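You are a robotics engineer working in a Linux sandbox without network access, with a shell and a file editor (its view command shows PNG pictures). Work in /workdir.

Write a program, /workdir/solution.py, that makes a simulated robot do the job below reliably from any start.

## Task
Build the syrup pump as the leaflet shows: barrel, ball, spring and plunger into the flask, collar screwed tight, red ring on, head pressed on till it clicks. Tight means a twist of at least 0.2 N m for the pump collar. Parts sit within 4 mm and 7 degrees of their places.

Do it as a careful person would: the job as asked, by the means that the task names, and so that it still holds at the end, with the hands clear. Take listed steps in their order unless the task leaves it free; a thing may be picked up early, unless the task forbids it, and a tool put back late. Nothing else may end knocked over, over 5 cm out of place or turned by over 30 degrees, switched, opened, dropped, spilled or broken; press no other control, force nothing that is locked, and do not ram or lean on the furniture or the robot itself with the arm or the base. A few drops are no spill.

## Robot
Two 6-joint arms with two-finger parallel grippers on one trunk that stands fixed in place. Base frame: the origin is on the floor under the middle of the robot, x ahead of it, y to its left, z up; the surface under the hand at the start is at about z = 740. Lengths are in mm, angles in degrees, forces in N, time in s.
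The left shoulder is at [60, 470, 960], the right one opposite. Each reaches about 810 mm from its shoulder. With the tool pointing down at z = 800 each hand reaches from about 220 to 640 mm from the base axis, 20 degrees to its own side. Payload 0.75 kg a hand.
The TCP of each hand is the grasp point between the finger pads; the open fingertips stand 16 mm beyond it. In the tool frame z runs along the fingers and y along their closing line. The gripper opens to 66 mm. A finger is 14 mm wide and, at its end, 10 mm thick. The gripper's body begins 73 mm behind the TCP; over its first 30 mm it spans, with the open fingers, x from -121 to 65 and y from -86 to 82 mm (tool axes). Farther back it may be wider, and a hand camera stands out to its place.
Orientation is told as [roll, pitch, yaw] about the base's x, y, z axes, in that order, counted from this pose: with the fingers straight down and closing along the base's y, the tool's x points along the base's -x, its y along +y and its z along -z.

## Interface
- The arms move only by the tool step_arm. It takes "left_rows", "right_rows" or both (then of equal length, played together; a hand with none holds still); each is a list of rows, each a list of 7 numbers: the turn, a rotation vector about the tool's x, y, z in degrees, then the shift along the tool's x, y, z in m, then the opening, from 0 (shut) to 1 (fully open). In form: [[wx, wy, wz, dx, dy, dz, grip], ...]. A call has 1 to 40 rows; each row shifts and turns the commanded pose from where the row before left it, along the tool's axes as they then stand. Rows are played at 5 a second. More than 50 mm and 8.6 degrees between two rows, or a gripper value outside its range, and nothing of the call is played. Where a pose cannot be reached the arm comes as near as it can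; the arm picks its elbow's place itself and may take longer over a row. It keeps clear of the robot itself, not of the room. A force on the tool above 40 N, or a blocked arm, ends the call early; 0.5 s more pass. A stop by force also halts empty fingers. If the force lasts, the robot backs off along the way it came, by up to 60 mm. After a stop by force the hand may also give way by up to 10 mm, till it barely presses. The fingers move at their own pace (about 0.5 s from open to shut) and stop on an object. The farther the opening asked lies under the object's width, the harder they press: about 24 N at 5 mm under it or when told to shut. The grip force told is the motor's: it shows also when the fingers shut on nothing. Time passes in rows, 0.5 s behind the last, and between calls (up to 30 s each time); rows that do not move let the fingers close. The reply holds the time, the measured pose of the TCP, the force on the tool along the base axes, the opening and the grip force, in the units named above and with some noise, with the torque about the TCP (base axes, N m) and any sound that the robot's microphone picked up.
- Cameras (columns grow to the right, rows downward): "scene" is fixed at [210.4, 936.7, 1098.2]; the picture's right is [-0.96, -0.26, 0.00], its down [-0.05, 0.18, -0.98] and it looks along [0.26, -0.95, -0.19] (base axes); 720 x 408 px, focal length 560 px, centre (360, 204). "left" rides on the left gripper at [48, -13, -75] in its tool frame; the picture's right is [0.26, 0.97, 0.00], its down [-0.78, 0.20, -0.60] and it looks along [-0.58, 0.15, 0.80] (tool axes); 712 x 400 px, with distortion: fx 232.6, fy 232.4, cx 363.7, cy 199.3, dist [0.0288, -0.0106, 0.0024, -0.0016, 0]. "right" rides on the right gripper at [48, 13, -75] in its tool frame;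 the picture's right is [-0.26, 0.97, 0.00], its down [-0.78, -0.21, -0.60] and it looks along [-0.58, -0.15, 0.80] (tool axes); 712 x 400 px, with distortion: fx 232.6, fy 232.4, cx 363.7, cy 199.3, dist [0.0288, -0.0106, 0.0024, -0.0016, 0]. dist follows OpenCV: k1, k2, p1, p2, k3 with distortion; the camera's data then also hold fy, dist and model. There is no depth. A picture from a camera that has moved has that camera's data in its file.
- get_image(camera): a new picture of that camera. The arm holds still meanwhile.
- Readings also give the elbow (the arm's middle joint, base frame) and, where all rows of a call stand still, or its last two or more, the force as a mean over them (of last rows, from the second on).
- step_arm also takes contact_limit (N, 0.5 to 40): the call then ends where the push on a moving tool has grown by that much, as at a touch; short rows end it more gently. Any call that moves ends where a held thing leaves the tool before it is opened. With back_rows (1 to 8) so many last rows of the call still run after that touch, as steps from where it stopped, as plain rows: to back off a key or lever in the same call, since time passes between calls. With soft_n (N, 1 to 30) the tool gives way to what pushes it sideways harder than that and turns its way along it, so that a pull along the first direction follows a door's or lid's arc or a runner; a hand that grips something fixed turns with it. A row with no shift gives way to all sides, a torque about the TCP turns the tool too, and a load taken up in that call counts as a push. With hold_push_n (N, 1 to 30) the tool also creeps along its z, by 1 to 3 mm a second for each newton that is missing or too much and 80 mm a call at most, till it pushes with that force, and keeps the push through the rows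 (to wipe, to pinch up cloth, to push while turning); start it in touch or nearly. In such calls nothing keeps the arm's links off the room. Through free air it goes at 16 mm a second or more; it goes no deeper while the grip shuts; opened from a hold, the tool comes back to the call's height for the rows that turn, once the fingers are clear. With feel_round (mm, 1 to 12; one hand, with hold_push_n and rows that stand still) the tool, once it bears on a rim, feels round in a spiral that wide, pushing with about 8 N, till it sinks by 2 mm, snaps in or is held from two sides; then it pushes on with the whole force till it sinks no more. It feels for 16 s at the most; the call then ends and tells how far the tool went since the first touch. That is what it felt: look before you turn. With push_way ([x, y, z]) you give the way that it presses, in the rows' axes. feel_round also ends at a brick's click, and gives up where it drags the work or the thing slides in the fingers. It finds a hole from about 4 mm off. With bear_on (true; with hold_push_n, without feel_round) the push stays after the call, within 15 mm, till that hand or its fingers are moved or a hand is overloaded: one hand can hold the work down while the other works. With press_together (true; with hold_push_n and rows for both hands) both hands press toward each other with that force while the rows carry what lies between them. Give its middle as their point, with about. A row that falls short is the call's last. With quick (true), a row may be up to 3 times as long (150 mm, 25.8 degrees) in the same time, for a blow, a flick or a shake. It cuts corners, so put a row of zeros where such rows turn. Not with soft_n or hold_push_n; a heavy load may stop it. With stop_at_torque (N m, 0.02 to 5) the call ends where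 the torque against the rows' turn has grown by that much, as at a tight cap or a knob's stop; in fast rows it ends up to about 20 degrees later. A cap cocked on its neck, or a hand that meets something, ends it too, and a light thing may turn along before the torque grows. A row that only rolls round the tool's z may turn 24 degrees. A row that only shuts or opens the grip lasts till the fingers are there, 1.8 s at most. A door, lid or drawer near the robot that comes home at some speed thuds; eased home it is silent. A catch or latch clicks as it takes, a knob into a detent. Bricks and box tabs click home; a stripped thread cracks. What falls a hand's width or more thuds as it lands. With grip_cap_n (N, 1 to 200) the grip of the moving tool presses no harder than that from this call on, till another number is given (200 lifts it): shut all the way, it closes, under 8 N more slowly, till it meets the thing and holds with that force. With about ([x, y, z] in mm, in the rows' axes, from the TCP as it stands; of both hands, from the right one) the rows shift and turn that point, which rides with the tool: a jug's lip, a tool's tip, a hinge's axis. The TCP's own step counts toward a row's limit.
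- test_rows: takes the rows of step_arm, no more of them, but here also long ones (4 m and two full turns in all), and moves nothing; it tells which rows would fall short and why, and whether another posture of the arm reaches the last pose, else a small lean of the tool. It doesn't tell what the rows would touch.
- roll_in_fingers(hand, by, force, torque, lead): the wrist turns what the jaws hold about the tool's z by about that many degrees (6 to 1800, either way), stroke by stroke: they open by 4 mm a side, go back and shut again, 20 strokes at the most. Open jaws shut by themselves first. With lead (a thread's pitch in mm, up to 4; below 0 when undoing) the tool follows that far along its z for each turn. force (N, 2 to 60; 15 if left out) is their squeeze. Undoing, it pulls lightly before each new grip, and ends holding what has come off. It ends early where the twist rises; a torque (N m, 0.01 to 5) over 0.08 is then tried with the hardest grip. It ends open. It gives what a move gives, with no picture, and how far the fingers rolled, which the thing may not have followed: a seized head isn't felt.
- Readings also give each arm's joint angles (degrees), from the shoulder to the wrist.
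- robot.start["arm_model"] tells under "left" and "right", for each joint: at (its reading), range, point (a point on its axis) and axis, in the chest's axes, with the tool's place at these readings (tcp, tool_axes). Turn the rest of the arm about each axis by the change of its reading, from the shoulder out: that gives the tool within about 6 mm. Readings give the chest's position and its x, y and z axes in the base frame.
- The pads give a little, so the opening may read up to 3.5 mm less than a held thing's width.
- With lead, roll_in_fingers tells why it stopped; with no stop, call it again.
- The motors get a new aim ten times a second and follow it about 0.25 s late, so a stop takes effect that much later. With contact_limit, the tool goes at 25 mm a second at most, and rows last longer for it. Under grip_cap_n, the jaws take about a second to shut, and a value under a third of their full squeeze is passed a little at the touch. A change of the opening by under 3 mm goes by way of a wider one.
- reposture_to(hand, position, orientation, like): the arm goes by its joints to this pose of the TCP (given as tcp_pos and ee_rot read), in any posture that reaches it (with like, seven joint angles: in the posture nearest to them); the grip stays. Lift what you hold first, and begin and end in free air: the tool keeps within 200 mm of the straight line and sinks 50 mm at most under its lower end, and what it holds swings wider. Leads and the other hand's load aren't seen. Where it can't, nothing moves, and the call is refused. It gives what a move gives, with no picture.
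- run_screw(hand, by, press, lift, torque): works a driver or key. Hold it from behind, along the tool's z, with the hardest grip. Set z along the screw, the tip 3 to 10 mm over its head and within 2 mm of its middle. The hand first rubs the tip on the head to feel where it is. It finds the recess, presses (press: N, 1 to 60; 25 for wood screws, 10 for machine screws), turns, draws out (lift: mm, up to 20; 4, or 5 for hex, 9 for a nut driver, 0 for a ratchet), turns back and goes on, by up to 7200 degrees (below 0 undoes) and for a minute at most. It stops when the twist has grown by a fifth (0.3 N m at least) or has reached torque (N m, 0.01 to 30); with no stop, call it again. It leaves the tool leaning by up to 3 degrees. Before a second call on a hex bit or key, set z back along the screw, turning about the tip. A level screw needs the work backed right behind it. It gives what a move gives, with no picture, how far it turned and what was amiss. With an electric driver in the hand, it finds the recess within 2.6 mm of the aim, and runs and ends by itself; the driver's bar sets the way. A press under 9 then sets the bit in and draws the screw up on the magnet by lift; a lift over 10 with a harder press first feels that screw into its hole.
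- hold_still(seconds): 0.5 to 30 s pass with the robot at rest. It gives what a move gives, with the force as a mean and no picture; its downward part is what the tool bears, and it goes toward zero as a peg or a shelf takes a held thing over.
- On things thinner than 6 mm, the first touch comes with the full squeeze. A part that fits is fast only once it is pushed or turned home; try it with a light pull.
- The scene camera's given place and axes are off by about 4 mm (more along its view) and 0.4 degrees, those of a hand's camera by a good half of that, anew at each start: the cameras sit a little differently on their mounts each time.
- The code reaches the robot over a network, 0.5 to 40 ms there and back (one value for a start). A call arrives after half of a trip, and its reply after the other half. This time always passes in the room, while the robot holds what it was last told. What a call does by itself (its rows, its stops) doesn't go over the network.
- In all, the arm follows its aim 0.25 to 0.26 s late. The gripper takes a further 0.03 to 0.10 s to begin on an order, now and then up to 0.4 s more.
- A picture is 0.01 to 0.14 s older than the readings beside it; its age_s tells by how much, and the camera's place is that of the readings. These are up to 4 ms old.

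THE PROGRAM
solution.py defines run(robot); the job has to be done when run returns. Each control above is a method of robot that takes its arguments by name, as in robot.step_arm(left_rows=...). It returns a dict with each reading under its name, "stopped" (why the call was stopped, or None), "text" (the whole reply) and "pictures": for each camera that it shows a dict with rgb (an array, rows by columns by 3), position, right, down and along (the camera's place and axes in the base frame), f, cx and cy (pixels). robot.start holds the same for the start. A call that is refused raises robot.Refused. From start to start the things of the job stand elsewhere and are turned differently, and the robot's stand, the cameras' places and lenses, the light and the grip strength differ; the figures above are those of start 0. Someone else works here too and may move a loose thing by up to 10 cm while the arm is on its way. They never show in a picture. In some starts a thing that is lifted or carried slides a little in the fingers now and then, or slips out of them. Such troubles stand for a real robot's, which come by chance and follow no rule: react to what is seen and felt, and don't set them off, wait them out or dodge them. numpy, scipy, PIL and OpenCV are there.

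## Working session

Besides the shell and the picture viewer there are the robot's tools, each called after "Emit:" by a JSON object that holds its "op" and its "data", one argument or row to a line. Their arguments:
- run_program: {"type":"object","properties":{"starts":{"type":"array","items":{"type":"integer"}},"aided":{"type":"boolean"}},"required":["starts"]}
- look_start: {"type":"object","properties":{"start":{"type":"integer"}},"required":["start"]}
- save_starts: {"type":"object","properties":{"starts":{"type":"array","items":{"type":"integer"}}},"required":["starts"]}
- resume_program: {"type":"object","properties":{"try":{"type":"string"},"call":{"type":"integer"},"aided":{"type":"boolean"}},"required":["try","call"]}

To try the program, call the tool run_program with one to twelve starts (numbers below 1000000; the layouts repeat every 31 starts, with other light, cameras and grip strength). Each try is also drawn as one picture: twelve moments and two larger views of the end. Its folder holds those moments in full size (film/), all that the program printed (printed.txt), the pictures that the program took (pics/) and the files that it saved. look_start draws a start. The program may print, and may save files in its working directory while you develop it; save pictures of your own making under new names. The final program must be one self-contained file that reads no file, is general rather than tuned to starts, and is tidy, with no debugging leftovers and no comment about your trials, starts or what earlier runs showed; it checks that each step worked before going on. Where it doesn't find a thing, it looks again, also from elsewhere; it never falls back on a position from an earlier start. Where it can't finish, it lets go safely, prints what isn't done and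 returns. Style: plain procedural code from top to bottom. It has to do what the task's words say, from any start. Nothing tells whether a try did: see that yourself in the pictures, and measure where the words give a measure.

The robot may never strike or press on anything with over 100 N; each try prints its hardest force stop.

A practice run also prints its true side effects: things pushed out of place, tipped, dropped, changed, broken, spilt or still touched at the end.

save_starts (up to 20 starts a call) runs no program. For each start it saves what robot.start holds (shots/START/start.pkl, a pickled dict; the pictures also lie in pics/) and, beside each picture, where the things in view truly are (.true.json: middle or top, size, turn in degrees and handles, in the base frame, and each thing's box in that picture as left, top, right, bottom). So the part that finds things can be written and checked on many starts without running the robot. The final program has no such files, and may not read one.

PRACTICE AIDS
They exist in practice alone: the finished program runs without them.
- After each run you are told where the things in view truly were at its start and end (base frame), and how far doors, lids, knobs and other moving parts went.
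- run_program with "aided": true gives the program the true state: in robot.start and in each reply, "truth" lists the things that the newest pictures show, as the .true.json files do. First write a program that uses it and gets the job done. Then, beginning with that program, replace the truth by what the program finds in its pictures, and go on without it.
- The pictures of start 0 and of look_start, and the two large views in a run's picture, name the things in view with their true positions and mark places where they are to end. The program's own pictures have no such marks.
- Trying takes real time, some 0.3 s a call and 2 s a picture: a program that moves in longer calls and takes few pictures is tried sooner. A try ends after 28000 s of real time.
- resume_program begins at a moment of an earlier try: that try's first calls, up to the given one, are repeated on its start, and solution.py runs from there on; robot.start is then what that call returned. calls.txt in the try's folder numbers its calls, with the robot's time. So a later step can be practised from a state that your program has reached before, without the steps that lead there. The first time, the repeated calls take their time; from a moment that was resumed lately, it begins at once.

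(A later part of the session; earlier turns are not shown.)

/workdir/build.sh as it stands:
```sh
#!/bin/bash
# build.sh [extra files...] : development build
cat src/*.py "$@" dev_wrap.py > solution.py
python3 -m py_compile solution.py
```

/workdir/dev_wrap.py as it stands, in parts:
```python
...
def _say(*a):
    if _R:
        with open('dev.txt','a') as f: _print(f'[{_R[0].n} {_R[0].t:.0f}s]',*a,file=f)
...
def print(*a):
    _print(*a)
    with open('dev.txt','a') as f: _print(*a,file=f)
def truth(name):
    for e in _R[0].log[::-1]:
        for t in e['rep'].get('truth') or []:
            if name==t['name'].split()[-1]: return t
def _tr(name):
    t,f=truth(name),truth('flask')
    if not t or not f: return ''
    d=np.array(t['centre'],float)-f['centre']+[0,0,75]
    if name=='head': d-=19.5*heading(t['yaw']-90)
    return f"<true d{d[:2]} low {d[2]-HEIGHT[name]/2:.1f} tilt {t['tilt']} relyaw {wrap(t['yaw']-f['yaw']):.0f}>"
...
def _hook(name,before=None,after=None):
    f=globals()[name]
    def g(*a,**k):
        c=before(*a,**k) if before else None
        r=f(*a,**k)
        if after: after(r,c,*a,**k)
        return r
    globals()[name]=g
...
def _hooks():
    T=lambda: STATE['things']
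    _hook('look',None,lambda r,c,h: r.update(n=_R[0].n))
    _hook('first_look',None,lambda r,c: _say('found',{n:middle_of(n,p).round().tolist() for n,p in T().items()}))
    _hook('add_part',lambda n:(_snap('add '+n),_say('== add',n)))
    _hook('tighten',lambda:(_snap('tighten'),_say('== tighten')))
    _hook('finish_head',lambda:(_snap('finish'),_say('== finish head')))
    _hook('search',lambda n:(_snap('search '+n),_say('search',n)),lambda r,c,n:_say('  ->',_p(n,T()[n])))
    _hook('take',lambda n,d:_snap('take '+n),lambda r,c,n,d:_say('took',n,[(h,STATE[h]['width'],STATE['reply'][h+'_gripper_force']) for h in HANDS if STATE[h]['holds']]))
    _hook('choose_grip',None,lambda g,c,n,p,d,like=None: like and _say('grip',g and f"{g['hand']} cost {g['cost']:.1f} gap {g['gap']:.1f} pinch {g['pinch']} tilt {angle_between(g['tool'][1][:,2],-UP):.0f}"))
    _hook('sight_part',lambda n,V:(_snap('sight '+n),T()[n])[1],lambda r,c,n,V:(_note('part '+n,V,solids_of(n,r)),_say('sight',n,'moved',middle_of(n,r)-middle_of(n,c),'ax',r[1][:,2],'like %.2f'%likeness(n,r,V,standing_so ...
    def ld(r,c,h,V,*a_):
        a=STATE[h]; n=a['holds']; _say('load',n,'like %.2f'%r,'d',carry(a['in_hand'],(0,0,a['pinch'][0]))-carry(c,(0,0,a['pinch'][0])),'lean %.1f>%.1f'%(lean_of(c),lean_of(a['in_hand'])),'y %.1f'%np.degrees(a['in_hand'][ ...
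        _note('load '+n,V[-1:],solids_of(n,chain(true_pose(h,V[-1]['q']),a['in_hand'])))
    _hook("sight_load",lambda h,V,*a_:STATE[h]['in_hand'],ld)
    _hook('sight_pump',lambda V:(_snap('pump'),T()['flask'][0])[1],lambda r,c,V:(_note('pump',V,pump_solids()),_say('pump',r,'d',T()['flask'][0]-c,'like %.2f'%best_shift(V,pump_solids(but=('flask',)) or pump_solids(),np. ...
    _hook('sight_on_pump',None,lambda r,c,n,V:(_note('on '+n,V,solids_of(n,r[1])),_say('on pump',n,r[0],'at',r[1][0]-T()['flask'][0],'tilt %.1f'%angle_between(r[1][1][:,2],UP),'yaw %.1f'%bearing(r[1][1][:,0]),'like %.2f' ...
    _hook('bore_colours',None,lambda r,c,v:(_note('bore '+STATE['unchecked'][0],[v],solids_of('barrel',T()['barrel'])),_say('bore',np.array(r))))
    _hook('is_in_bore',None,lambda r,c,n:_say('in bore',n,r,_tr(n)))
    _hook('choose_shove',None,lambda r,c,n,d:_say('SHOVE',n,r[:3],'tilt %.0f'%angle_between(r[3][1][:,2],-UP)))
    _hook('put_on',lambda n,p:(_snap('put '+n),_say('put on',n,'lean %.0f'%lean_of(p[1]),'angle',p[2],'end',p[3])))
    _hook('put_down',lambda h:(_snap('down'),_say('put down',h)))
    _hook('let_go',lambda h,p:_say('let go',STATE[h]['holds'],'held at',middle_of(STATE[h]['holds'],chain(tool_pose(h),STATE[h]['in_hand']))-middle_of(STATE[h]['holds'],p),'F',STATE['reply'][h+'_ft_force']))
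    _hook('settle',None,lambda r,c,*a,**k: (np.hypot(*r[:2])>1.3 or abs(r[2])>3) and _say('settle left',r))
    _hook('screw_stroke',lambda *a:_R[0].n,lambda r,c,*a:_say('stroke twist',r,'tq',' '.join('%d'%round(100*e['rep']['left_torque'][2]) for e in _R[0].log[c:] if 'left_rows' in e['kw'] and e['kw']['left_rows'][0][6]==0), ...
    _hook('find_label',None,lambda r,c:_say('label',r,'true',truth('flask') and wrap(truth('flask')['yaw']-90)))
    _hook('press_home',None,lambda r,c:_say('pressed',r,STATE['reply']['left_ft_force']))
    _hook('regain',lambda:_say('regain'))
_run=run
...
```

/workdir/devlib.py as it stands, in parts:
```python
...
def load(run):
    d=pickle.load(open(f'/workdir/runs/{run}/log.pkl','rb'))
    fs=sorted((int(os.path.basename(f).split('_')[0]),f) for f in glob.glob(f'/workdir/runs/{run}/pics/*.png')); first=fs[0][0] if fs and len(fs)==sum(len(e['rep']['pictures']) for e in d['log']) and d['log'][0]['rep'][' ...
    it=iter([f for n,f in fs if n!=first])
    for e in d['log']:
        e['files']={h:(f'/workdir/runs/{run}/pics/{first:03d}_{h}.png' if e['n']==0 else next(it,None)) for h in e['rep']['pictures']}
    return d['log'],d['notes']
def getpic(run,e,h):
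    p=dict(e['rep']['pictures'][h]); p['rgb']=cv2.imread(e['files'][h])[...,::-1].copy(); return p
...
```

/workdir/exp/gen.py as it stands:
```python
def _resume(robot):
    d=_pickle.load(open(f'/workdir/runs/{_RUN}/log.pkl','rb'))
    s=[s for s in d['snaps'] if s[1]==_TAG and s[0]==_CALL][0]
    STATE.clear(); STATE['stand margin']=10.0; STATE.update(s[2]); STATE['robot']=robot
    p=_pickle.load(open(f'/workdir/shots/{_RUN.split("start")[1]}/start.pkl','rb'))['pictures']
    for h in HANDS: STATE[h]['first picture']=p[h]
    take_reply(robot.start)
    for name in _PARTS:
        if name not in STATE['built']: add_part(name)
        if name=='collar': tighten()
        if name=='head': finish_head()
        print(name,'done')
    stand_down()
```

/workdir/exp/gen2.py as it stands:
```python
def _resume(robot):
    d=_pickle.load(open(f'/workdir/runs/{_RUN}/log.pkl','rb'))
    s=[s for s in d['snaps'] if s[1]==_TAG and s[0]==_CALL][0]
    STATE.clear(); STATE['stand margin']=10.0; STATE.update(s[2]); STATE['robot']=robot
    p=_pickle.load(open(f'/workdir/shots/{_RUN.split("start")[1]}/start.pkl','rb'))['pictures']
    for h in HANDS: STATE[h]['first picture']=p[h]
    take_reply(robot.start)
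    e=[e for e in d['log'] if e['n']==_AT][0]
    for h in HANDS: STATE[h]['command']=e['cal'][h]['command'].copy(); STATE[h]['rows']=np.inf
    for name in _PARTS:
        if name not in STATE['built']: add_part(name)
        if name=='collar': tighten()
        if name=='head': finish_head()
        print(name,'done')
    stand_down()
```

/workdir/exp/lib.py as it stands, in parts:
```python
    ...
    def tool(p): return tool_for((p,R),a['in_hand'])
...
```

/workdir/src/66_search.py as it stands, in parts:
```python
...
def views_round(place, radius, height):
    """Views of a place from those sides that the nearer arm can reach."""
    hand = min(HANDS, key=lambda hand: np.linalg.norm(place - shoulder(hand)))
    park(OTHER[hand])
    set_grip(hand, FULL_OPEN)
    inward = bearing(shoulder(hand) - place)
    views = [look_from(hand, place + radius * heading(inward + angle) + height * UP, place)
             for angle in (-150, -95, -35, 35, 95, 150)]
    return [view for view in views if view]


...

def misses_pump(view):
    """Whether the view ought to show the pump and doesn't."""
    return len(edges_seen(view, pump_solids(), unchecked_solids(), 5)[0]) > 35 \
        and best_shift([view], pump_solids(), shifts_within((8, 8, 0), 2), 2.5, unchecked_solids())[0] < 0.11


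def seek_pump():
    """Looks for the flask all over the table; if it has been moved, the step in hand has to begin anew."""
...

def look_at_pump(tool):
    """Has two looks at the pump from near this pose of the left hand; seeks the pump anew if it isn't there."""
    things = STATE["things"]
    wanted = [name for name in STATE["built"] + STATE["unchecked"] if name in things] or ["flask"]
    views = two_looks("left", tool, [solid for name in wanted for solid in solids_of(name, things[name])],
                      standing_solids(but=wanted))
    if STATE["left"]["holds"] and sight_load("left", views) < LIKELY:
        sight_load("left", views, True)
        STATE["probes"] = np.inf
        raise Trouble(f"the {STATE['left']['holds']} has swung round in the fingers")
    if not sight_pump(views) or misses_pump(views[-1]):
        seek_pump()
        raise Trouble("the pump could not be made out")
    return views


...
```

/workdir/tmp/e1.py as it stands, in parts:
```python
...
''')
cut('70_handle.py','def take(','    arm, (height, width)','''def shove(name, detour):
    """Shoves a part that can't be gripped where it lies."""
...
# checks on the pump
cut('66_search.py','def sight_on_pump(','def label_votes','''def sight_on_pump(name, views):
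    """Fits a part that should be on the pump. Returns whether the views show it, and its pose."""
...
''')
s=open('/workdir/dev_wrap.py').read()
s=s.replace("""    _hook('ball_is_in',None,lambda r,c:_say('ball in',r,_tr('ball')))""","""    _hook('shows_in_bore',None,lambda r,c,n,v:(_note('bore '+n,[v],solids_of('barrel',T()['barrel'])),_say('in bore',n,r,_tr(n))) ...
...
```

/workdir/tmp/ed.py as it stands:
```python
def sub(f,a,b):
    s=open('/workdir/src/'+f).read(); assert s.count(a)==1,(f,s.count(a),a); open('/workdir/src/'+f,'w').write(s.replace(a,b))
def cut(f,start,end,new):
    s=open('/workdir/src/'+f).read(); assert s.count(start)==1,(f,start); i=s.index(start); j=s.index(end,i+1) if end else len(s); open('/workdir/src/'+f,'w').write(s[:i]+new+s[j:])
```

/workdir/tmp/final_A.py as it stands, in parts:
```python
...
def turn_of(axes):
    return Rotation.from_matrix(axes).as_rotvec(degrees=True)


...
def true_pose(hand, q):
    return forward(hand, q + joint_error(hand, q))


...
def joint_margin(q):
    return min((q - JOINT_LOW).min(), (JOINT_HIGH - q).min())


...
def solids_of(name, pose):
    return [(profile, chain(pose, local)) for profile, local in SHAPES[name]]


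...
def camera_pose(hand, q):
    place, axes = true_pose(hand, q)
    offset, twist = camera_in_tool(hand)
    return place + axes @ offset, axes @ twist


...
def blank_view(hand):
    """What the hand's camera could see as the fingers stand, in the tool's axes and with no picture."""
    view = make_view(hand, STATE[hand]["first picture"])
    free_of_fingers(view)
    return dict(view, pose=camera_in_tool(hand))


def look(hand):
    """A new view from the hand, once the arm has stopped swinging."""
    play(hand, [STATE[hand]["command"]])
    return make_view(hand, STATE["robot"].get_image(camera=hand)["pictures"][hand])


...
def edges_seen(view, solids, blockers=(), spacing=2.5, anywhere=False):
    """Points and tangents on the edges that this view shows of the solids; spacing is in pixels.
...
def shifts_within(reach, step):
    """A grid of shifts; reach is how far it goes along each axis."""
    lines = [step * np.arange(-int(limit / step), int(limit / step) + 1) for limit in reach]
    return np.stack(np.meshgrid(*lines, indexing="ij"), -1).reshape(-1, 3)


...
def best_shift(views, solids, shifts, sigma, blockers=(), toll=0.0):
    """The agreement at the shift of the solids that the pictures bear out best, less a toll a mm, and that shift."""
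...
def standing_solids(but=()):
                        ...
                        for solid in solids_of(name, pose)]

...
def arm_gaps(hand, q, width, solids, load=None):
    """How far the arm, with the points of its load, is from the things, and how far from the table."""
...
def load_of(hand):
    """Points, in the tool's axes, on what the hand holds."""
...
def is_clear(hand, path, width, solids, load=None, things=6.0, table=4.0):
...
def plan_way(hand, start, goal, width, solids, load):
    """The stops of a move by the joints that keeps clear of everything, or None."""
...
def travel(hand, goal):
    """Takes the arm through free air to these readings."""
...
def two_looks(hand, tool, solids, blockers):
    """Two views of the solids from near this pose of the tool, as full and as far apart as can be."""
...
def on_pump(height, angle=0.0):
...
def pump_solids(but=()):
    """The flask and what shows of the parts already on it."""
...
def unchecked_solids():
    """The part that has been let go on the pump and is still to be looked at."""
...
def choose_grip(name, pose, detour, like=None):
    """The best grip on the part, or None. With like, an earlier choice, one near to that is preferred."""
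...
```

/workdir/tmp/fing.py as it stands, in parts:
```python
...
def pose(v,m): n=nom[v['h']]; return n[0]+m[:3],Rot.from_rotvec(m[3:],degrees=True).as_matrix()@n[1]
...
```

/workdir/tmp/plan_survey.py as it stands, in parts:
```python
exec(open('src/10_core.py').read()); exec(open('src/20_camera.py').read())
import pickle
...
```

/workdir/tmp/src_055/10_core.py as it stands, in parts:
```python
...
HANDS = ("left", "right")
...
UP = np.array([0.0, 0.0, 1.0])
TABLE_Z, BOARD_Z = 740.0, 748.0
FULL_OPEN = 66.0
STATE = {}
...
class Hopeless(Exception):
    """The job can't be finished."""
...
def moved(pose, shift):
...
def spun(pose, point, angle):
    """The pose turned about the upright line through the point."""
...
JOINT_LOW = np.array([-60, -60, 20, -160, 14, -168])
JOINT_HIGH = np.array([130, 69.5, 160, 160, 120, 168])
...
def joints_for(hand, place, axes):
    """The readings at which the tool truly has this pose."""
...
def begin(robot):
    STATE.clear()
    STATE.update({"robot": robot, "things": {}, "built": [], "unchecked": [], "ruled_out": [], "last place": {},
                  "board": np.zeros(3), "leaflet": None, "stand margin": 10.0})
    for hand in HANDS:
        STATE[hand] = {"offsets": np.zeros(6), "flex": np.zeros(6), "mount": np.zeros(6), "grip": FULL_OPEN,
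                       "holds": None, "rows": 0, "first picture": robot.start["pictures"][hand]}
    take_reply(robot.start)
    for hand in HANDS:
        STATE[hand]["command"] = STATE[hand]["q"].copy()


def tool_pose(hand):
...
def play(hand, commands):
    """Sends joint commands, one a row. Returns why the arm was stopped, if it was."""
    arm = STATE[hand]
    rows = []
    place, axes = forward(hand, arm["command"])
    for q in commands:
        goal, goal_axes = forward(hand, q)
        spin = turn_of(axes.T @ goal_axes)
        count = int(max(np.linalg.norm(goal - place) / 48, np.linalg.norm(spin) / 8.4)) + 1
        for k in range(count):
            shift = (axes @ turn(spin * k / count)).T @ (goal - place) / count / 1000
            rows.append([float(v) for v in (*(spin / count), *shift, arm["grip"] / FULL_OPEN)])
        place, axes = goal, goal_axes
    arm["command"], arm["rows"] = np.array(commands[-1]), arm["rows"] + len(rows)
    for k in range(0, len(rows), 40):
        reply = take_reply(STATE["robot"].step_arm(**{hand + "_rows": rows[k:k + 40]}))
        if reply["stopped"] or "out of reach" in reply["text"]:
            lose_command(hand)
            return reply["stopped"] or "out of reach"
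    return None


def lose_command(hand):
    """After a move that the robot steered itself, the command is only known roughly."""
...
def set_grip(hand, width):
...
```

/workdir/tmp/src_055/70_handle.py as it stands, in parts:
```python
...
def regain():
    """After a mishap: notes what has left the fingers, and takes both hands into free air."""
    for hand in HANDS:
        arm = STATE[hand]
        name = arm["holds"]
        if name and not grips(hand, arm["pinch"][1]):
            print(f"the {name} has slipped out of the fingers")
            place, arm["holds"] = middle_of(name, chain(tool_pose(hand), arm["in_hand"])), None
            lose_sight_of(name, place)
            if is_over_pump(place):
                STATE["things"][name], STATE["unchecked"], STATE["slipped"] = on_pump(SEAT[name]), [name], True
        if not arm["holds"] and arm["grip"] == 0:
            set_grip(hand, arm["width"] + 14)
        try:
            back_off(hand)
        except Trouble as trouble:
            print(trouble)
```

```bash
cd /workdir && cat src/40_outline.py && sed -n '/^def find_flask/,/^def [a-z_]*(.*$/p' src/65_find.py; grep -n "^def \|^[A-Z_, ]* = " src/65_find.py
```

```text
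# ---------------------------------------------------------------- fitting outlines to pictures

def hidden_by(solid, points, eye):
    """Whether the solid stands between each point and the eye."""
    profile, (place, axes) = solid
    points, eye = (points - place) @ axes, (eye - place) @ axes
    way = unit(eye - points)
    flat = (way[:, :2] ** 2).sum(1) + 1e-9
    middle = -(points[:, :2] * way[:, :2]).sum(1) / flat
    half = np.sqrt(np.maximum(middle ** 2 - ((points[:, :2] ** 2).sum(1) - profile[:, 0].max() ** 2) / flat, 0))
    ends = np.sort(([profile[:, 1].min(), profile[:, 1].max()] - points[:, 2:]) / (way[:, 2:] + 1e-9), 1)
    first = np.maximum(np.maximum(middle - half, ends[:, 0]), 0)
    last = np.minimum(np.minimum(middle + half, ends[:, 1]), np.linalg.norm(eye - points, axis=1))
    hidden = last > first
    if not hidden.any():
        return hidden
    steps = first[hidden, None] + (last - first)[hidden, None] * np.linspace(0.02, 0.98, 25)
    spots = points[hidden, None] + way[hidden, None] * steps[..., None]
    hidden[hidden] = inside_profile(profile, np.hypot(spots[..., 0], spots[..., 1]), spots[..., 2]).any(1)
    return hidden


def solid_edges(solid, eye, spacing):
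    """Points, tangents and outward directions on those rims and contours of a solid that face the eye."""
    profile, pose = solid
    eye = (eye - pose[0]) @ pose[1]
    steps = np.roll(profile, -1, 0) - profile
    along = unit(steps)
    normals = along[:, ::-1] * [1, -1]
    far = np.hypot(*eye[:2]) + 1e-6
    level = (normals * (profile - [0, eye[2]])).sum(1)
    rows = []
    for k, (r, z) in enumerate(profile):
        if r > 0.01:
            count = int(2 * np.pi * r / spacing) + 6
            angles = (np.arange(count) + 0.5) * 2 * np.pi / count
            before, after = (normals[j, 0] * far * np.cos(angles) > level[j] for j in (k - 1, k))
            convex = normals[k - 1] @ along[k] < 0
            sharp = along[k - 1] @ along[k] < 0.8
            lift = unit(normals[k - 1] + normals[k])
            rows += [(r, z, a, *lift, 0, 0, 1) for a in angles[((before ^ after) & convex) | (before & after & sharp)]]
        if abs(level[k]) < normals[k, 0] * far:
            count = int(np.linalg.norm(steps[k]) / spacing + 0.7)
            angle = np.arccos(level[k] / (normals[k, 0] * far))
            rows += [(*(profile[k] + (j + 0.5) / count * steps[k]), side * angle, *normals[k], *along[k], 0)
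                     for j in range(count) for side in (-1, 1)]
    r, z, angle, lift_r, lift_z, along_r, along_z, round_about = np.array(rows).reshape(-1, 8).T[..., None]
    angle = angle + np.arctan2(eye[1], eye[0])
    out = np.hstack([np.cos(angle), np.sin(angle), 0 * angle])
    return (carry(pose, r * out + z * UP), (along_r * out + along_z * UP + round_about * np.cross(UP, out)) @ pose[1].T,
            (lift_r * out + lift_z * UP) @ pose[1].T)


def edges_seen(view, solids, blockers=(), spacing=2.5, anywhere=False):
    """Points and tangents on the edges that this view shows of the solids; spacing is in pixels.

    With anywhere, edges outside the picture or behind the fingers are kept.
    """
    eye = view["pose"][0]
    step = spacing * max(np.linalg.norm(eye - solids[0][1][0]), 80) / view["lens"]["f"]
    points, tangents, lifts = (np.vstack(part) for part in zip(*[solid_edges(solid, eye, step) for solid in solids]))
    seen = (sample(free_of_fingers(view), project(view, points)) > 0.99) | anywhere
    for solid in [*solids, *blockers]:
        seen[seen] = ~hidden_by(solid, (points + 0.15 * lifts)[seen], eye)
    return points[seen], tangents[seen]


def edge_picture(view):
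    """The picture on a scale on which steps in dark and in light places count alike."""
    if "edges" not in view:
        view["edges"] = packed(blur(np.sqrt(np.minimum(whitened(view), 9) + 0.02), 0.6))
    return view["edges"]


def fit_pose(views, solids_at, spread, reaches=(5, 3, 2, 1.5), start=None, blockers=(), looseness=0.3):
    """Moves solids till their edges lie on those in the pictures.

    solids_at(x) gives the solids for unknowns x, which are expected at zero give or take their spread.
    Each camera may be off its place by about looseness. Returns x, the share of edges met and x's covariance.
    """
    size = len(spread)
    spread = np.r_[spread, [looseness] * 3 * len(views)]
    x = np.r_[np.zeros(size) if start is None else start, np.zeros(3 * len(views))]
    for reach in reaches:
        marks, wanted, solids = [], 0, solids_at(x[:size])
        for k, view in enumerate(views):
            pose = moved(view["pose"], x[size + 3 * k:][:3])
            points, tangents = edges_seen(view, solids, blockers)
            wanted += len(points)
            if len(points):
                pixels, normals = normals_of(view, points, tangents, pose)
                offsets, heights = step_along(edge_picture(view), pixels, normals, reach)
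                owners = np.argmin([abs(distance_to(solid, points)) for solid in solids], 0)
                for j, (_, frame) in enumerate(solids):
                    good = (heights > 0.02) & (owners == j)
                    marks.append((k, j, (points[good] - frame[0]) @ frame[1],
                                  (pixels + normals * offsets[:, None])[good], normals[good]))
        if wanted < 10:
            return x[:size], 0.0, np.diag(spread[:size] ** 2)

        def misfit(x):
            solids = solids_at(x[:size])
            return np.concatenate([((project(views[k], carry(solids[j][1], local) - x[size + 3 * k:][:3]) - seen)
                                    * normals).sum(1) for k, j, local, seen, normals in marks])

        x, errors, covariance = solve(misfit, x, spread, reach / 4, 1, max(reach / 2, 1))
    return x[:size], (abs(errors) < 0.7).sum() / wanted, covariance[:size, :size]


def nudged(pose, x, pivot):
    """The pose shifted by x[:3] and turned by x[3:6] about the point of its axis at the height pivot."""
    axes = turn(x[3:6]) @ pose[1]
    return pose[0] + x[:3] + pivot * (pose[1] - axes)[:, 2], axes


def slopes_of(view):
    return [cv2.Sobel(edge_picture(view), cv2.CV_32F, *order, scale=1 / (8 * PACKING)) for order in ((1, 0), (0, 1))]


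def edge_field(view, sigma, pixels):
    """At each pixel the direction of its edge (as a doubled angle, shorter if faint) and whether it can be seen."""
    step = int(sigma)
    if sigma not in view:
        across, down = slopes_of(view)
        field = np.dstack([(across * across - down * down).mean(2), (2 * across * down).mean(2)])
        slope = np.sqrt(np.linalg.norm(field, axis=2, keepdims=True))
        free = free_of_fingers(view)[..., None]
        view[sigma] = packed(blur(np.dstack([free * field / (slope * (slope + 0.015) + 1e-9), free]), sigma)[::step, ::step])
    return sample(view[sigma], pixels / step)


def agreement(views, edges_of, shifts, sigma):
    """For each shift, how well the pictures bear out the edges that edges_of(view) gives: 0 not at all, 1 fully."""
    votes, count = np.zeros(len(shifts)), 20.0
    for view in views:
        points, tangents = edges_of(view)
        if len(points):
            x, y = normals_of(view, points, tangents)[1].T
            field = edge_field(view, sigma, project(view, points + shifts[:, None]))
            votes, count = votes + field[..., 0] @ (x * x - y * y) + field[..., 1] @ (2 * x * y), count + field[..., 2].sum(1)
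    return votes / count


def shifts_within(reach, step):
    """A grid of shifts; reach is how far it goes along each axis."""
    lines = [step * np.arange(-int(limit / step), int(limit / step) + 1) for limit in reach]
    return np.stack(np.meshgrid(*lines, indexing="ij"), -1).reshape(-1, 3)


def coil_edges(pose, count):
    """Points and tangents that run round the spring as its coils do."""
    angles, heights = 2.4 * np.arange(count), np.linspace(1, 29, count)
    outward = np.column_stack([np.cos(angles), np.sin(angles), 0 * angles])
    return carry(pose, 7 * outward + np.outer(heights, UP)), np.cross(UP, outward) @ pose[1].T


def best_shift(views, solids, shifts, sigma, blockers=(), toll=0.0):
    """The agreement at the shift of the solids that the pictures bear out best, less a toll a mm, and that shift."""
    def edges_of(view):
        points, tangents = edges_seen(view, solids, blockers, 2 * sigma, True)
        if solids[0][0] is SHAPES["spring"][0][0]:
            return [np.vstack(pair) for pair in zip((points, tangents), coil_edges(solids[0][1], len(points)))]
        return points, tangents

    scores = agreement(views, edges_of, shifts, sigma) - toll * np.linalg.norm(shifts, axis=1)
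    return scores.max(), shifts[scores.argmax()]
def find_flask(views, centre, reach):
    """The place at which the pictures show the flask, or None."""
    tries = []
    for place in upright_places("flask", views, centre, reach):
        score, shift = best_shift(views, solids_of("flask", (place, np.eye(3))), shifts_within((9, 9, 0), 1.5), 1.2)
        tries.append((score, place + shift))
    score, place = best_of(tries)[0]
    return place if score > 0.2 else None


def open_to_table(view, name):
5:SEARCH_CENTRE, SEARCH_REACH = np.array([485.0, -10.0, 0.0]), np.array([275.0, 440.0, 0.0])
6:CELL = 2.0
9:RESTS = {"barrel": [((1, 0, -0.065), 48)], "ball": [((0, 0, -1), 1)],
13:LIKELY = 0.22
14:WHITE = ("barrel", "plunger")
17:def on_sheet(across, up):
21:def find_leaflet(views):
43:def upright_places(name, views, centre, reach):
52:def find_flask(views, centre, reach):
62:def open_to_table(view, name):
71:def fine_pattern(view):
78:def marks_at(name, views, points):
94:def clue_from(name, marks):
106:def clues(name, views, grid):
124:def appearance(name, pose, views):
131:def footprint(name, pose):
141:def rests_of(name):
145:def askew_in_cup():
151:def is_ruled_out(name, pose):
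156:def candidates(name, views, centre, reach):
184:def variations(name, pose):
196:def clearest(name, pose, views, count=6):
205:def likeness(name, pose, views, blockers):
211:def along_coils(pose, views):
224:def refine(name, pose, views):
238:def best_fit(name, guesses, views, slack=6, sigma=2):
253:def find_part(name, views, centre, reach):
```

```bash
cd /workdir && rm -rf tmp/src_059 && cp -r src tmp/src_059 && cat tmp/ed.py && cat > tmp/e.py <<'EOF'
from ed import *
sub('10_core.py','''"leaflet": None, "stand margin": 10.0})''','''"leaflet": None, "stand margin": 10.0, "knocks": 0})''')
sub('10_core.py','''            lose_command(hand)
            return reply["stopped"] or "out of reach"
''','''            lose_command(hand)
            arm["knocked"] = bool(reply["stopped"]) and "held thing" not in reply["stopped"]
            return reply["stopped"] or "out of reach"
''')
sub('66_search.py','''def misses_pump(view):
    """Whether the view ought to show the pump and doesn't."""
    return len(edges_seen(view, pump_solids(), unchecked_solids(), 5)[0]) > 35 \\
        and best_shift([view], pump_solids(), shifts_within((8, 8, 0), 2), 2.5, unchecked_solids())[0] < 0.11
''','''def faces_pump(view):
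    return len(edges_seen(view, pump_solids(), unchecked_solids(), 5)[0]) > 35


def misses_pump(view):
    """Whether the view ought to show the pump and doesn't."""
    return faces_pump(view) and best_shift([view], pump_solids(), shifts_within((8, 8, 0), 2), 2.5, unchecked_solids())[0] < 0.11
''')
sub('66_search.py','''def look_at_pump(tool):''','''def above_pump(hand, tool):
    """Readings straight over this pose of the tool, or nearly so, at which hand and load are higher than the pump."""
    top = max(pose[0][2] + profile[:, 1].max() for profile, pose in pump_solids()) - TABLE_Z
    for lift in range(0, 400, 15):
        q = np.clip(joints_for(hand, *moved(tool, lift * UP)), JOINT_LOW + 3, JOINT_HIGH - 3)
        if arm_gaps(hand, q, STATE[hand]["width"], [], load_of(hand))[1] > top + 15:
            break
    return q


def come_over(hand, tool):
    """Takes the open hand high over this pose; near the flask, it looks from there whether that has kept its place."""
    blank, near = blank_view(hand), np.linalg.norm((tool[0] - on_pump(0)[0])[:2]) < 320
    for angle in sorted(range(-180, 180, 20), key=abs):
        q = above_pump(hand, spun(tool, tool[0], angle))
        if (not near or faces_pump(dict(blank, pose=camera_pose(hand, q)))) \\
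                and is_clear(hand, [q], FULL_OPEN, standing_solids(), None, 12, 12) \\
                and plan_way(hand, STATE[hand]["q"], q, FULL_OPEN, standing_solids(), None):
            travel(hand, q)
            if near and misses_pump(look(hand)):
                seek_pump()
            return


def look_at_pump(tool):''')
sub('70_handle.py','''        set_grip(hand, FULL_OPEN)
        views = two_looks(hand, moved(looked_from''','''        set_grip(hand, FULL_OPEN)
        if np.linalg.norm(tool_pose(hand)[0] - looked_from[0]) > 130:
            come_over(hand, looked_from)
        views = two_looks(hand, moved(looked_from''')
s=open('/workdir/src/70_handle.py').read()
s+='''

def start_over(trouble):
    """Gets ready for a new try. A hand that has run into something rises, and the flask is sought anew."""
    print(trouble)
    regain()
    knocked = [hand for hand in HANDS if STATE[hand].pop("knocked", False)]
    STATE["knocks"] += len(knocked)
    if STATE["knocks"] > 3:
        raise Hopeless("the hands keep running into something")
    try:
        for hand in knocked:
            travel(hand, above_pump(hand, tool_pose(hand)))
        if knocked:
            seek_pump()
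    except Trouble as further:
        start_over(further)
'''
open('/workdir/src/70_handle.py','w').write(s)
s=open('/workdir/src/80_build.py').read()
a='''        except Trouble as trouble:
            print(trouble)
            regain()
    raise Hopeless('''
print(s.count(a))
s=s.replace(a,'''        except Trouble as trouble:
            start_over(trouble)
    raise Hopeless(''')
open('/workdir/src/80_build.py','w').write(s)
EOF
cd tmp && python3 e.py && cd .. && ./final.sh && python3 tmp/undef.py; cat devlib.py | head -70
```

```text
def sub(f,a,b):
    s=open('/workdir/src/'+f).read(); assert s.count(a)==1,(f,s.count(a),a); open('/workdir/src/'+f,'w').write(s.replace(a,b))
def cut(f,start,end,new):
    s=open('/workdir/src/'+f).read(); assert s.count(start)==1,(f,start); i=s.index(start); j=s.index(end,i+1) if end else len(s); open('/workdir/src/'+f,'w').write(s[:i]+new+s[j:])
3
3b6a9c43e9b5478b3fdf4083b0e7add6  solution.py
import glob, pickle, os, sys
for _f in sorted(glob.glob('/workdir/src/*.py')): exec(compile(open(_f).read(),_f,'exec'))
np.set_printoptions(precision=2,suppress=True,linewidth=200)
def load(run):
    d=pickle.load(open(f'/workdir/runs/{run}/log.pkl','rb'))
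    fs=sorted((int(os.path.basename(f).split('_')[0]),f) for f in glob.glob(f'/workdir/runs/{run}/pics/*.png')); first=fs[0][0] if fs and len(fs)==sum(len(e['rep']['pictures']) for e in d['log']) and d['log'][0]['rep']['pictures'] else -1
    it=iter([f for n,f in fs if n!=first])
    for e in d['log']:
        e['files']={h:(f'/workdir/runs/{run}/pics/{first:03d}_{h}.png' if e['n']==0 else next(it,None)) for h in e['rep']['pictures']}
    return d['log'],d['notes']
def getpic(run,e,h):
    p=dict(e['rep']['pictures'][h]); p['rgb']=cv2.imread(e['files'][h])[...,::-1].copy(); return p
def reset():
    STATE.clear(); STATE.update({'stand margin':10.0,'things':{},'built':[],'ruled_out':[],'unchecked':[],'last place':{},'leaflet':None,'board':np.zeros(3)})
    for h in HANDS: STATE[h]={"offsets": np.zeros(6), "flex": np.zeros(6), "mount": np.zeros(6), "grip": 66.0,"holds":None,"lost":False}
def views_of(run,only=None,cal=False):
    L,_=load(run); reset(); out=[]
    for e in L:
        if 'left_tcp_pos' in e['rep']: take_reply(e['rep'])
        for h in e['rep']['pictures']:
            if h in HANDS and (only is None or e['n'] in only):
                if cal and e['cal']:
                    for g in HANDS: STATE[g].update({k:e['cal'][g][k] for k in('offsets','flex','mount')})
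                v=make_view(h,getpic(run,e,h)); v['n']=e['n']; out.append(v)
    return out
def truths(run):
    T={}
    for e in load(run)[0]:
        for t in e['rep'].get('truth') or []: T[t['name'].split()[-1]]=t
    return T
def show(ims,cols,path='/workdir/tmp/a.png',gamma=.75):
    ims=[np.dstack([i]*3) if i.ndim==2 else i for i in ims]; H=max(i.shape[0] for i in ims); W=max(i.shape[1] for i in ims)
    ims=[np.pad(i,((0,H-i.shape[0]),(0,W-i.shape[1]),(0,0))) for i in ims]
    while len(ims)%cols: ims.append(np.zeros_like(ims[0]))
    a=np.vstack([np.hstack(ims[k:k+cols]) for k in range(0,len(ims),cols)])
    cv2.imwrite(path,(255*(np.clip(a,0,255)/255.)**gamma).astype(np.uint8)[...,::-1])
def calibrated(run):
    V=views_of(run,only=range(50))
    for h in HANDS: calibrate_mount(h,[v for v in V if v['hand']==h and v['width']>20])
    V=V[2:]
    for v in V: v['pose']=camera_pose(v['hand'],v['q'])
    m=calibrate_joints(V); return V,m
def overlay(v,solids,size=None,zoom=None,blockers=(),centre=None,out=400,text=''):
    pts,_=edges_seen(v,solids,blockers); allp=project(v,surface_points(solids,8))
    u=np.round((allp.min(0)+allp.max(0))/2 if centre is None else project(v,centre)); s=int(size or min(np.ptp(allp,axis=0).max()*1.2+14,400)); z=out/s
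    im=cv2.warpAffine(whitened(v)*200,np.array([[z,0,out/2-z*u[0]],[0,z,out/2-z*u[1]]]),(out,out),flags=cv2.INTER_CUBIC)
    for q in project(v,pts): cv2.circle(im,tuple(np.round(((q-u)*z+out/2)*8).astype(int).tolist()),6,(0,255,0),-1,shift=3)
    im=im[::-1,::-1].copy(); cv2.putText(im,f"{v.get('n','')} {text}",(3,14),0,.5,(255,255,0),1); return im
def run_of(st): return os.path.basename(sorted(glob.glob(f'/workdir/runs/*_start{st}'))[-1])
def x_pose(t,B=None,b=None):
    name=t['name'].split()[-1]; c=np.array(t['centre'],float); d=0
    if b is not None:
        d=B[2]-wrap(b['yaw']+90); c=np.r_[B[:2],0]+about_z(d)@(c-[*b['centre'][:2],0])
    if name=='leaflet': return np.r_[c[:2],740]-101*heading(t['yaw']+90+d),about_z(t['yaw']+90+d)
    R=about_z(t['yaw']-90+d)@about_y(t['tilt'] if name!='ball' else 0)
    return c-R@[19.5*(name=='head'),0,HEIGHT[name]/2],R
def survey_data(st):
    """calibrated survey views and true poses in the believed frame"""
    f=f'/workdir/tmp/ds/{st}.pkl'; run=os.path.basename(sorted(glob.glob(f'/workdir/runs/*_start{st}'))[0])
    if not os.path.exists(f):
        V,m=calibrated(run); os.makedirs('/workdir/tmp/ds',exist_ok=True)
        pickle.dump({k:v for k,v in STATE.items() if k!='reply'},open(f,'wb'))
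    V=views_of(run,only=range(50))[2:]; STATE.update(pickle.load(open(f,'rb'))); [STATE[h].update(holds=None,lost=False) for h in HANDS]
    for v in V: v['pose']=camera_pose(v['hand'],v['q'])
    T=truths(run); STATE['things']={}
    return V,{n:x_pose(T[n],STATE['board'],T['board']) for n in T if n in SHAPES or n=='leaflet'}
def restore(run,n,tag=None):
    """STATE as at the last snapshot up to call n, with the arms as at call n"""
    d=pickle.load(open(f'/workdir/runs/{run}/log.pkl','rb')); L,_=load(run)
    s=[s for s in d['snaps'] if s[0]<=n and (tag is None or s[1]==tag)][-1]; STATE.clear(); STATE["stand margin"]=10.0; STATE.update(s[2])
```

```bash
cd /workdir && sed -n 70,80p devlib.py; cat > tmp/co.py <<'EOF'
from devlib import *
import time, devlib, collections
G=devlib.__dict__
res=collections.Counter()
for run in sys.argv[1:]:
    run=os.path.basename(run)
    d=pickle.load(open(f'/workdir/runs/{run}/log.pkl','rb')); L,_=load(run)
    first={h:getpic(run,L[0],h) for h in HANDS}
    for n,tag,s in d['snaps']:
        if not tag.startswith('take'): continue
        name=tag.split()[1]
        STATE.clear(); STATE['stand margin']=10.0; STATE.update(pickle.loads(pickle.dumps(s)))
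        for h in HANDS: STATE[h]['first picture']=first[h]
        g=choose_grip(name,STATE['things'][name],6.0)
        if not g: continue
        h=g['hand']; STATE[h]['width']=66.0
        if np.linalg.norm(tool_pose(h)[0]-g['tool'][0])<=130: print(run,name,'close'); continue
        went=[]
        def tr(hand,q): went.append(q); STATE[hand]['q']=q
        G['travel']=tr; G['look']=lambda h: went.append('look'); G['misses_pump']=lambda v: False
        t=time.process_time(); come_over(h,g['tool']); t=time.process_time()-t
        dist=np.linalg.norm((g['tool'][0]-on_pump(0)[0])[:2])
        if not went: print(run,name,h,'NONE dist %.0f'%dist); res['none']+=1; continue
        P=true_pose(h,went[0]); goal=joints_for(h,*moved(g['tool'],60*UP))
        way=plan_way(h,went[0],goal,66,standing_solids(),None)
        print(run,name,h,'dist %.0f'%dist,'look' if len(went)>1 else '    ','off',(P[0]-g['tool'][0]).round(),'turn %.0f'%np.linalg.norm(turn_of(P[1].T@g['tool'][1])),'dq',(went[0]-goal).round(),'legs',way and len(way),'t %.1f'%t)
EOF
./py tmp/co.py runs/056_start27[0-5] runs/047_start213 2>&1 | tail -70
```

```text
    s=[s for s in d['snaps'] if s[0]<=n and (tag is None or s[1]==tag)][-1]; STATE.clear(); STATE["stand margin"]=10.0; STATE.update(s[2])
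    for h in HANDS: STATE[h]['first picture']=getpic(run,L[0],h)
    take_reply([e for e in L if e['n']<=n and 'left_tcp_pos' in e['rep']][-1]['rep']); return s[:2]
056_start270 head right dist 444      off [-58. -26. 226.] turn 13 dq [  0. -11. -14.  -5.  36.  13.] legs 1 t 0.0
056_start270 head left dist 227 look off [ -0.   0. 210.] turn 20 dq [  0.  -0. -28.  -0.  29.  20.] legs 1 t 0.0
056_start271 barrel right dist 330      off [-41. -29. 179.] turn 12 dq [  0.  -7. -13.   1.  32.  -2.] legs 1 t 0.0
056_start271 barrel left dist 148 look off [ -0.  -0. 165.] turn 0 dq [  0.  -2. -16.   0.  18.  -1.] legs 1 t 0.0
056_start271 ball right dist 345      off [  0.   0. 180.] turn 0 dq [  0. -12. -10.   0.  22.  -0.] legs 1 t 0.0
056_start271 ball left dist 139 look off [ -0.  -0. 180.] turn 0 dq [  0.  -5. -14.   0.  19.  -0.] legs 1 t 0.0
056_start271 spring left dist 230 look off [-57.  88. 171.] turn 61 dq [  8.  -5. -12. -28.  46.  60.] legs 1 t 0.1
056_start271 plunger right dist 270 look off [-44. -34. 124.] turn 61 dq [ -2.  -1. -11.   5.  25. -60.] legs 1 t 0.1
056_start271 plunger left dist 140 look off [ -0.  -0. 120.] turn 0 dq [ 0. -2. -8.  0. 10. -0.] legs 1 t 0.0
056_start271 collar left dist 189 look off [-79.  59. 227.] turn 61 dq [ -5.  -7. -20.  19.  49. -58.] legs 1 t 0.1
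056_start271 ring left dist 131 look off [  0.  -0. 225.] turn 40 dq [  0.  -3. -27.  -0.  30. -40.] legs 1 t 0.3
056_start271 head right dist 366      off [-42. -24. 208.] turn 9 dq [  0.  -4. -20.  -0.  33.   0.] legs 1 t 0.0
056_start271 head left dist 140 look off [ -0.  -0. 210.] turn 0 dq [  0.  -2. -25.   0.  27.  -0.] legs 1 t 0.0
056_start272 barrel right dist 445      off [-46. -31. 182.] turn 12 dq [  0.  -8. -10.  -2.  30.   6.] legs 1 t 0.0
056_start272 barrel left dist 258 look off [  0.   0. 165.] turn 92 dq [ -0.  -6. -10.  -0.  16. 268.] legs 1 t 0.1
056_start272 ball left dist 438      off [  0.   0. 180.] turn 0 dq [  0.  -3. -17.   0.  20.  -0.] legs 1 t 0.3
056_start272 spring left dist 312 look off [-50.  56. 174.] turn 42 dq [  3.   1. -24.  -8.  45.  31.] legs 1 t 0.0
056_start272 plunger left dist 352      off [  0.   0. 120.] turn 0 dq [ 0. -1. -9.  0. 10. -0.] legs 1 t 0.0
056_start272 collar right dist 469      off [-33. -24. 226.] turn 8 dq [  0.  -3. -26.  -0.  37.   0.] legs 1 t 0.0
056_start272 collar left dist 273 look off [  0.  -0. 225.] turn 40 dq [  0.  -7. -20.  -0.  27.  40.] legs 1 t 0.1
056_start272 ring left dist 144 look off [  0.   0. 240.] turn 40 dq [  0. -11. -18.  -0.  29.  40.] legs 1 t 0.3
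056_start272 head left dist 344      off [-25.  41. 209.] turn 12 dq [  0.  -1. -28.   0.  40.  -1.] legs 1 t 0.0
056_start273 barrel right dist 463      off [-48. -27. 171.] turn 11 dq [  0.  -6. -10.  -0.  27.  -0.] legs 1 t 0.0
056_start273 barrel left dist 324      off [  0.  -0. 165.] turn 0 dq [  0.  -6. -10.  -0.  16.  -0.] legs 1 t 0.0
056_start273 ball left dist 333      off [  0.  -0. 180.] turn 0 dq [  0.  -1. -21.   0.  22.  -0.] legs 1 t 0.0
056_start273 spring left dist 356      off [  0.  -0. 165.] turn 0 dq [  0.  -4. -14.  -0.  17.   0.] legs 1 t 0.0
056_start273 plunger left dist 314 look off [-45.  56. 127.] turn 42 dq [  8.  -1. -13. -29.  38.  45.] legs 1 t 0.3
056_start273 collar right dist 424      off [  0.  -0. 225.] turn 0 dq [  0.  -1. -30.  -0.  31.   0.] legs 1 t 0.0
056_start273 collar left dist 333      off [  0.  -0. 225.] turn 0 dq [  0.  -7. -20.   0.  27.  -0.] legs 1 t 0.0
056_start273 ring left dist 222 look off [  0.  -0. 225.] turn 0 dq [  0.  -1. -29.   0.  31.   0.] legs 1 t 0.0
056_start273 head left dist 176 look off [-48.  41. 234.] turn 12 dq [  0.  -7. -20.  -1.  39.  -6.] legs 1 t 0.0
056_start273 head left dist 153 look off [  0.   0. 210.] turn 40 dq [ -9.  -1. -32. -58.  47.  39.] legs 1 t 0.4
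056_start273 head close
056_start274 barrel right dist 226 look off [-32. -30. 173.] turn 42 dq [ -1.   1. -23.   4.  35. -40.] legs 1 t 0.0
056_start274 barrel left dist 174 look off [ -0.   0. 180.] turn 0 dq [  0.  -8. -10.   0.  18.  -0.] legs 1 t 0.0
056_start274 ball right dist 347      off [ -0.  -0. 180.] turn 0 dq [  0. -11.  -9.  -1.  20.   2.] legs 1 t 0.0
056_start274 ball left dist 130 look off [ -0.   0. 180.] turn 0 dq [  0.  -9. -10.  -0.  18.   0.] legs 1 t 0.0
056_start274 spring right dist 343      off [ -0.  -0. 165.] turn 0 dq [  0. -10.  -9.  -0.  18.   0.] legs 1 t 0.0
056_start274 spring left dist 171 look off [ -0.   0. 165.] turn 0 dq [ 0. -8. -9.  0. 16.  0.] legs 1 t 0.0
056_start274 plunger right dist 294 look off [ -0.  -0. 120.] turn 40 dq [  0.  -2.  -8.  -0.  10. -40.] legs 1 t 0.0
056_start274 plunger left dist 172 look off [ -0.   0. 135.] turn 0 dq [ 0. -5. -7.  0. 12. -0.] legs 1 t 0.0
056_start274 collar left dist 109 look off [ -0.   0. 225.] turn 20 dq [ -0.  -3. -26.   0.  29.  20.] legs 1 t 0.0
056_start274 ring left dist 202 look off [-18.  34. 222.] turn 12 dq [  0.   1. -32.  -0.  43.  -0.] legs 1 t 0.0
056_start274 head right dist 393      off [ -0.  -0. 210.] turn 0 dq [  0. -12. -15.  -0.  26.  -0.] legs 1 t 0.0
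056_start274 head right dist 308 look off [ -0.  -0. 210.] turn 20 dq [  0. -10. -15.  -0.  25. -20.] legs 1 t 0.0
056_start274 head left dist 193 look off [-28.  49. 212.] turn 12 dq [  0.  -3. -22.  -0.  37.   0.] legs 1 t 0.0
056_start275 barrel left dist 226 look off [  0.  -0. 180.] turn 20 dq [ -1.  -1. -21.   5.  22. -22.] legs 1 t 0.0
056_start275 ball right dist 522      off [ -0.  -0. 180.] turn 0 dq [  0. -11. -10.   0.  21.  -0.] legs 1 t 0.0
056_start275 ball left dist 255 look off [  0.  -0. 180.] turn 80 dq [  0.  -4. -16.  -0.  20.  80.] legs 1 t 0.1
056_start275 spring right dist 513      off [ -0.  -0. 180.] turn 0 dq [  0. -15.  -6.  -2.  20.   8.] legs 1 t 0.0
056_start275 spring left dist 296 look off [-18.  39. 161.] turn 61 dq [  1.   3. -25.  -5.  36.  60.] legs 1 t 0.1
056_start275 plunger right dist 464      off [ -0.   0. 120.] turn 0 dq [  0.   2. -15.  -0.  13.   0.] legs 1 t 0.0
056_start275 plunger left dist 245 look off [  0.  -0. 135.] turn 60 dq [  0.  -1. -12.  -0.  13.  60.] legs 1 t 0.1
056_start275 collar right dist 487      off [-43. -26. 218.] turn 12 dq [  0.  -3. -27.   0.  41.  -0.] legs 1 t 0.0
056_start275 collar left dist 245 look off [  0.  -0. 225.] turn 60 dq [  0.  -1. -31.  -0.  31.  60.] legs 1 t 0.1
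056_start275 ring left dist 198 look off [  0.  -0. 225.] turn 60 dq [  0.  -6. -21.  -0.  27.  60.] legs 1 t 0.1
056_start275 head left dist 150 look off [  0.  -0. 225.] turn 0 dq [  0.  -9. -18.  -0.  27.   0.] legs 1 t 0.0
047_start213 barrel left dist 227 look off [-30.  26. 171.] turn 23 dq [ -1.  -0. -21.   5.  33. -22.] legs 1 t 0.0
047_start213 ball right dist 455      off [ -0.   0. 180.] turn 0 dq [  0. -11. -10.   0.  21.   0.] legs 1 t 0.0
047_start213 ball left dist 215 look off [  0.  -0. 180.] turn 40 dq [  0.  -4. -16.  -0.  20.  40.] legs 1 t 0.0
047_start213 spring left dist 348      off [-17.  34. 180.] turn 10 dq [  0.  -4. -13.   3.  25.  13.] legs 2 t 0.0
047_start213 spring right dist 500      off [ -0.  -0. 195.] turn 0 dq [  0. -16. -11.  -2.  26.   5.] legs 1 t 0.0
047_start213 spring right dist 491      off [ -0.   0. 180.] turn 0 dq [  0. -15.  -6.  -2.  20.   8.] legs 1 t 0.0
047_start213 spring left dist 268 look off [  0.  -0. 165.] turn 20 dq [  1.   0. -20.  -2.  21.  20.] legs 1 t 0.0
047_start213 plunger right dist 348      off [ -0.   0. 120.] turn 0 dq [  0.   1. -14.   0.  13.   0.] legs 1 t 0.0
047_start213 plunger left dist 194 look off [  0.  -0. 135.] turn 0 dq [  0.  -1. -12.   0.  13.   0.] legs 1 t 0.0
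047_start213 collar right dist 359      off [-50. -28. 228.] turn 12 dq [  0.  -4. -25.  -0.  42.   4.] legs 1 t 0.0
047_start213 collar left dist 194 look off [-14.  21. 233.] turn 7 dq [  0.  -0. -33.  -0.  40.   0.] legs 1 t 0.0
047_start213 ring left dist 87 look off [  0.   5. 229.] turn 7 dq [  0.  -9. -16.  -1.  18.  -4.] legs 2 t 0.0
047_start213 head left dist 110 look off [  0.  -0. 225.] turn 0 dq [  0.  -9. -18.   0.  27.   0.] legs 1 t 0.3
```

```bash
cd /workdir && cat > tmp/e.py <<'EOF'
from ed import *
cut('66_search.py','def come_over','def look_at_pump','''def come_over(hand, tool):
    """Takes the open hand high over this pose; near the flask, it looks from there whether that has kept its place."""
    blank, high, solids = blank_view(hand), above_pump(hand, tool), standing_solids()
    near = np.linalg.norm((tool[0] - on_pump(0)[0])[:2]) < 320
    for q in [high + [0, 0, 0, 0, 0, roll] for roll in sorted(range(-180, 181, 20), key=abs)]:
        if joint_margin(q) > 1 and (not near or faces_pump(dict(blank, pose=camera_pose(hand, q)))) \\
                and is_clear(hand, [q], FULL_OPEN, solids, None, 12, 12) \\
                and plan_way(hand, STATE[hand]["q"], q, FULL_OPEN, solids, None):
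            travel(hand, q)
            if near and misses_pump(look(hand)):
                seek_pump()
            return


''')
EOF
cd tmp && python3 e.py && cd .. && ./py tmp/co.py runs/056_start27[0-9] runs/047_start213 > tmp/co.txt 2>&1; grep -c . tmp/co.txt; grep -v "legs 1" tmp/co.txt; awk '{for(i=1;i<=NF;i++) if($i=="turn" && $(i+1)>70) print}' tmp/co.txt
python3 - <<'EOF'
s=open('/workdir/dev_wrap.py').read()
if 'come_over' not in s:
    s=s.replace("    _hook('regain',","    _hook('misses_pump',None,lambda r,c,v:(r and _say('MISSES PUMP',_tr('flask'),truth('flask') and np.array(truth('flask')['centre'])-on_pump(75)[0])))\n    _hook('come_over',lambda h,t:_say('come over',h))\n    _hook('regain',")
    open('/workdir/dev_wrap.py','w').write(s)
EOF
sed -i "s/STATE\['stand margin'\]=10.0;/STATE['stand margin']=10.0; STATE['knocks']=0;/" exp/gen.py exp/gen2.py; ./build.sh
```

```text
124
056_start270 barrel close
056_start273 plunger left NONE dist 314
056_start273 head close
056_start278 barrel close
056_start278 ball left NONE dist 289
056_start278 ring left dist 85 look off [-55.  14. 240.] turn 13 dq [  0.  -9. -16.   4.  32.  20.] legs None t 0.3
056_start278 ring close
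056_start279 barrel left dist 96 look off [  0.  -0. 180.] turn 1 dq [  0. -11.  -8.   5.  18.  -6.] legs 2 t 0.0
056_start279 head close
047_start213 spring left dist 348      off [-17.  34. 180.] turn 10 dq [  0.  -4. -13.   3.  25.  13.] legs 2 t 0.0
047_start213 ring left dist 87 look off [  0.   5. 229.] turn 7 dq [  0.  -9. -16.  -1.  18.  -4.] legs 2 t 0.0
056_start272 barrel left dist 258 look off [ -0.   0. 165.] turn 160 dq [  0.  -6. -10.   0.  16. 160.] legs 1 t 0.0
056_start272 spring left dist 312 look off [  0.  -0. 165.] turn 120 dq [  0.  -1. -18.   1.  19. 116.] legs 1 t 0.0
056_start273 head left dist 153 look off [  0.   0. 210.] turn 120 dq [  0. -16.  -6. -58.   2. 182.] legs 1 t 0.4
056_start275 ball left dist 255 look off [  0.  -0. 180.] turn 80 dq [  0.  -4. -16.   0.  20.  80.] legs 1 t 0.0
056_start275 spring left dist 296 look off [  0.  -0. 165.] turn 120 dq [  0.  -1. -19.  -0.  20. 120.] legs 1 t 0.0
056_start276 barrel left dist 204 look off [ -0.   0. 165.] turn 180 dq [  0.  -3. -14.  -0.  17. 182.] legs 1 t 0.0
056_start276 ball left dist 255 look off [  0.  -0. 180.] turn 140 dq [  0.  -6. -12.  -0.  18. 140.] legs 1 t 0.3
```

```bash
cd /workdir && cat > tmp/e.py <<'EOF'
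from ed import *
cut('66_search.py','def come_over','def look_at_pump','''def come_over(hand, tool):
    """Takes the open hand high over this pose; near the flask, it looks from there whether that has kept its place."""
    blank, high, solids = blank_view(hand), above_pump(hand, tool), standing_solids()
    near = np.linalg.norm((tool[0] - on_pump(0)[0])[:2]) < 320
    rolled = [high + [0, 0, 0, 0, 0, roll] for roll in sorted(range(-180, 181, 20), key=abs) if near]
    for q in [q for q in rolled if joint_margin(q) > 1 and faces_pump(dict(blank, pose=camera_pose(hand, q)))] + [high]:
        if is_clear(hand, [q], FULL_OPEN, solids, None, 12, 12) and plan_way(hand, STATE[hand]["q"], q, FULL_OPEN, solids, None):
            travel(hand, q)
            if near and misses_pump(look(hand)):
                seek_pump()
            return


''')
EOF
cd tmp && python3 e.py && cd .. && python3 - <<'EOF'
s=open('/workdir/tmp/co.py').read()
s=s.replace("way=plan_way(h,went[0],goal,66,standing_solids(),None)","""q0=went[0]; n0=len(went); two_looks(h,moved(g['tool'],45*UP),solids_of(name,STATE['things'][name]),standing_solids(but=(name,))); way=plan_way(h,q0,went[n0],66,standing_solids(),None); del went[n0:]""")
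open('/workdir/tmp/co.py','w').write(s)
EOF
(./py tmp/co.py runs/056_start* > tmp/co.txt 2>&1 & ./py tmp/co.py runs/055_start* > tmp/co2.txt 2>&1; wait); cat tmp/co.txt tmp/co2.txt | grep -c .; cat tmp/co.txt tmp/co2.txt | grep -v "legs [12]" | grep -v close; python3 tmp/undef.py; ./build.sh
```

```text
259
```

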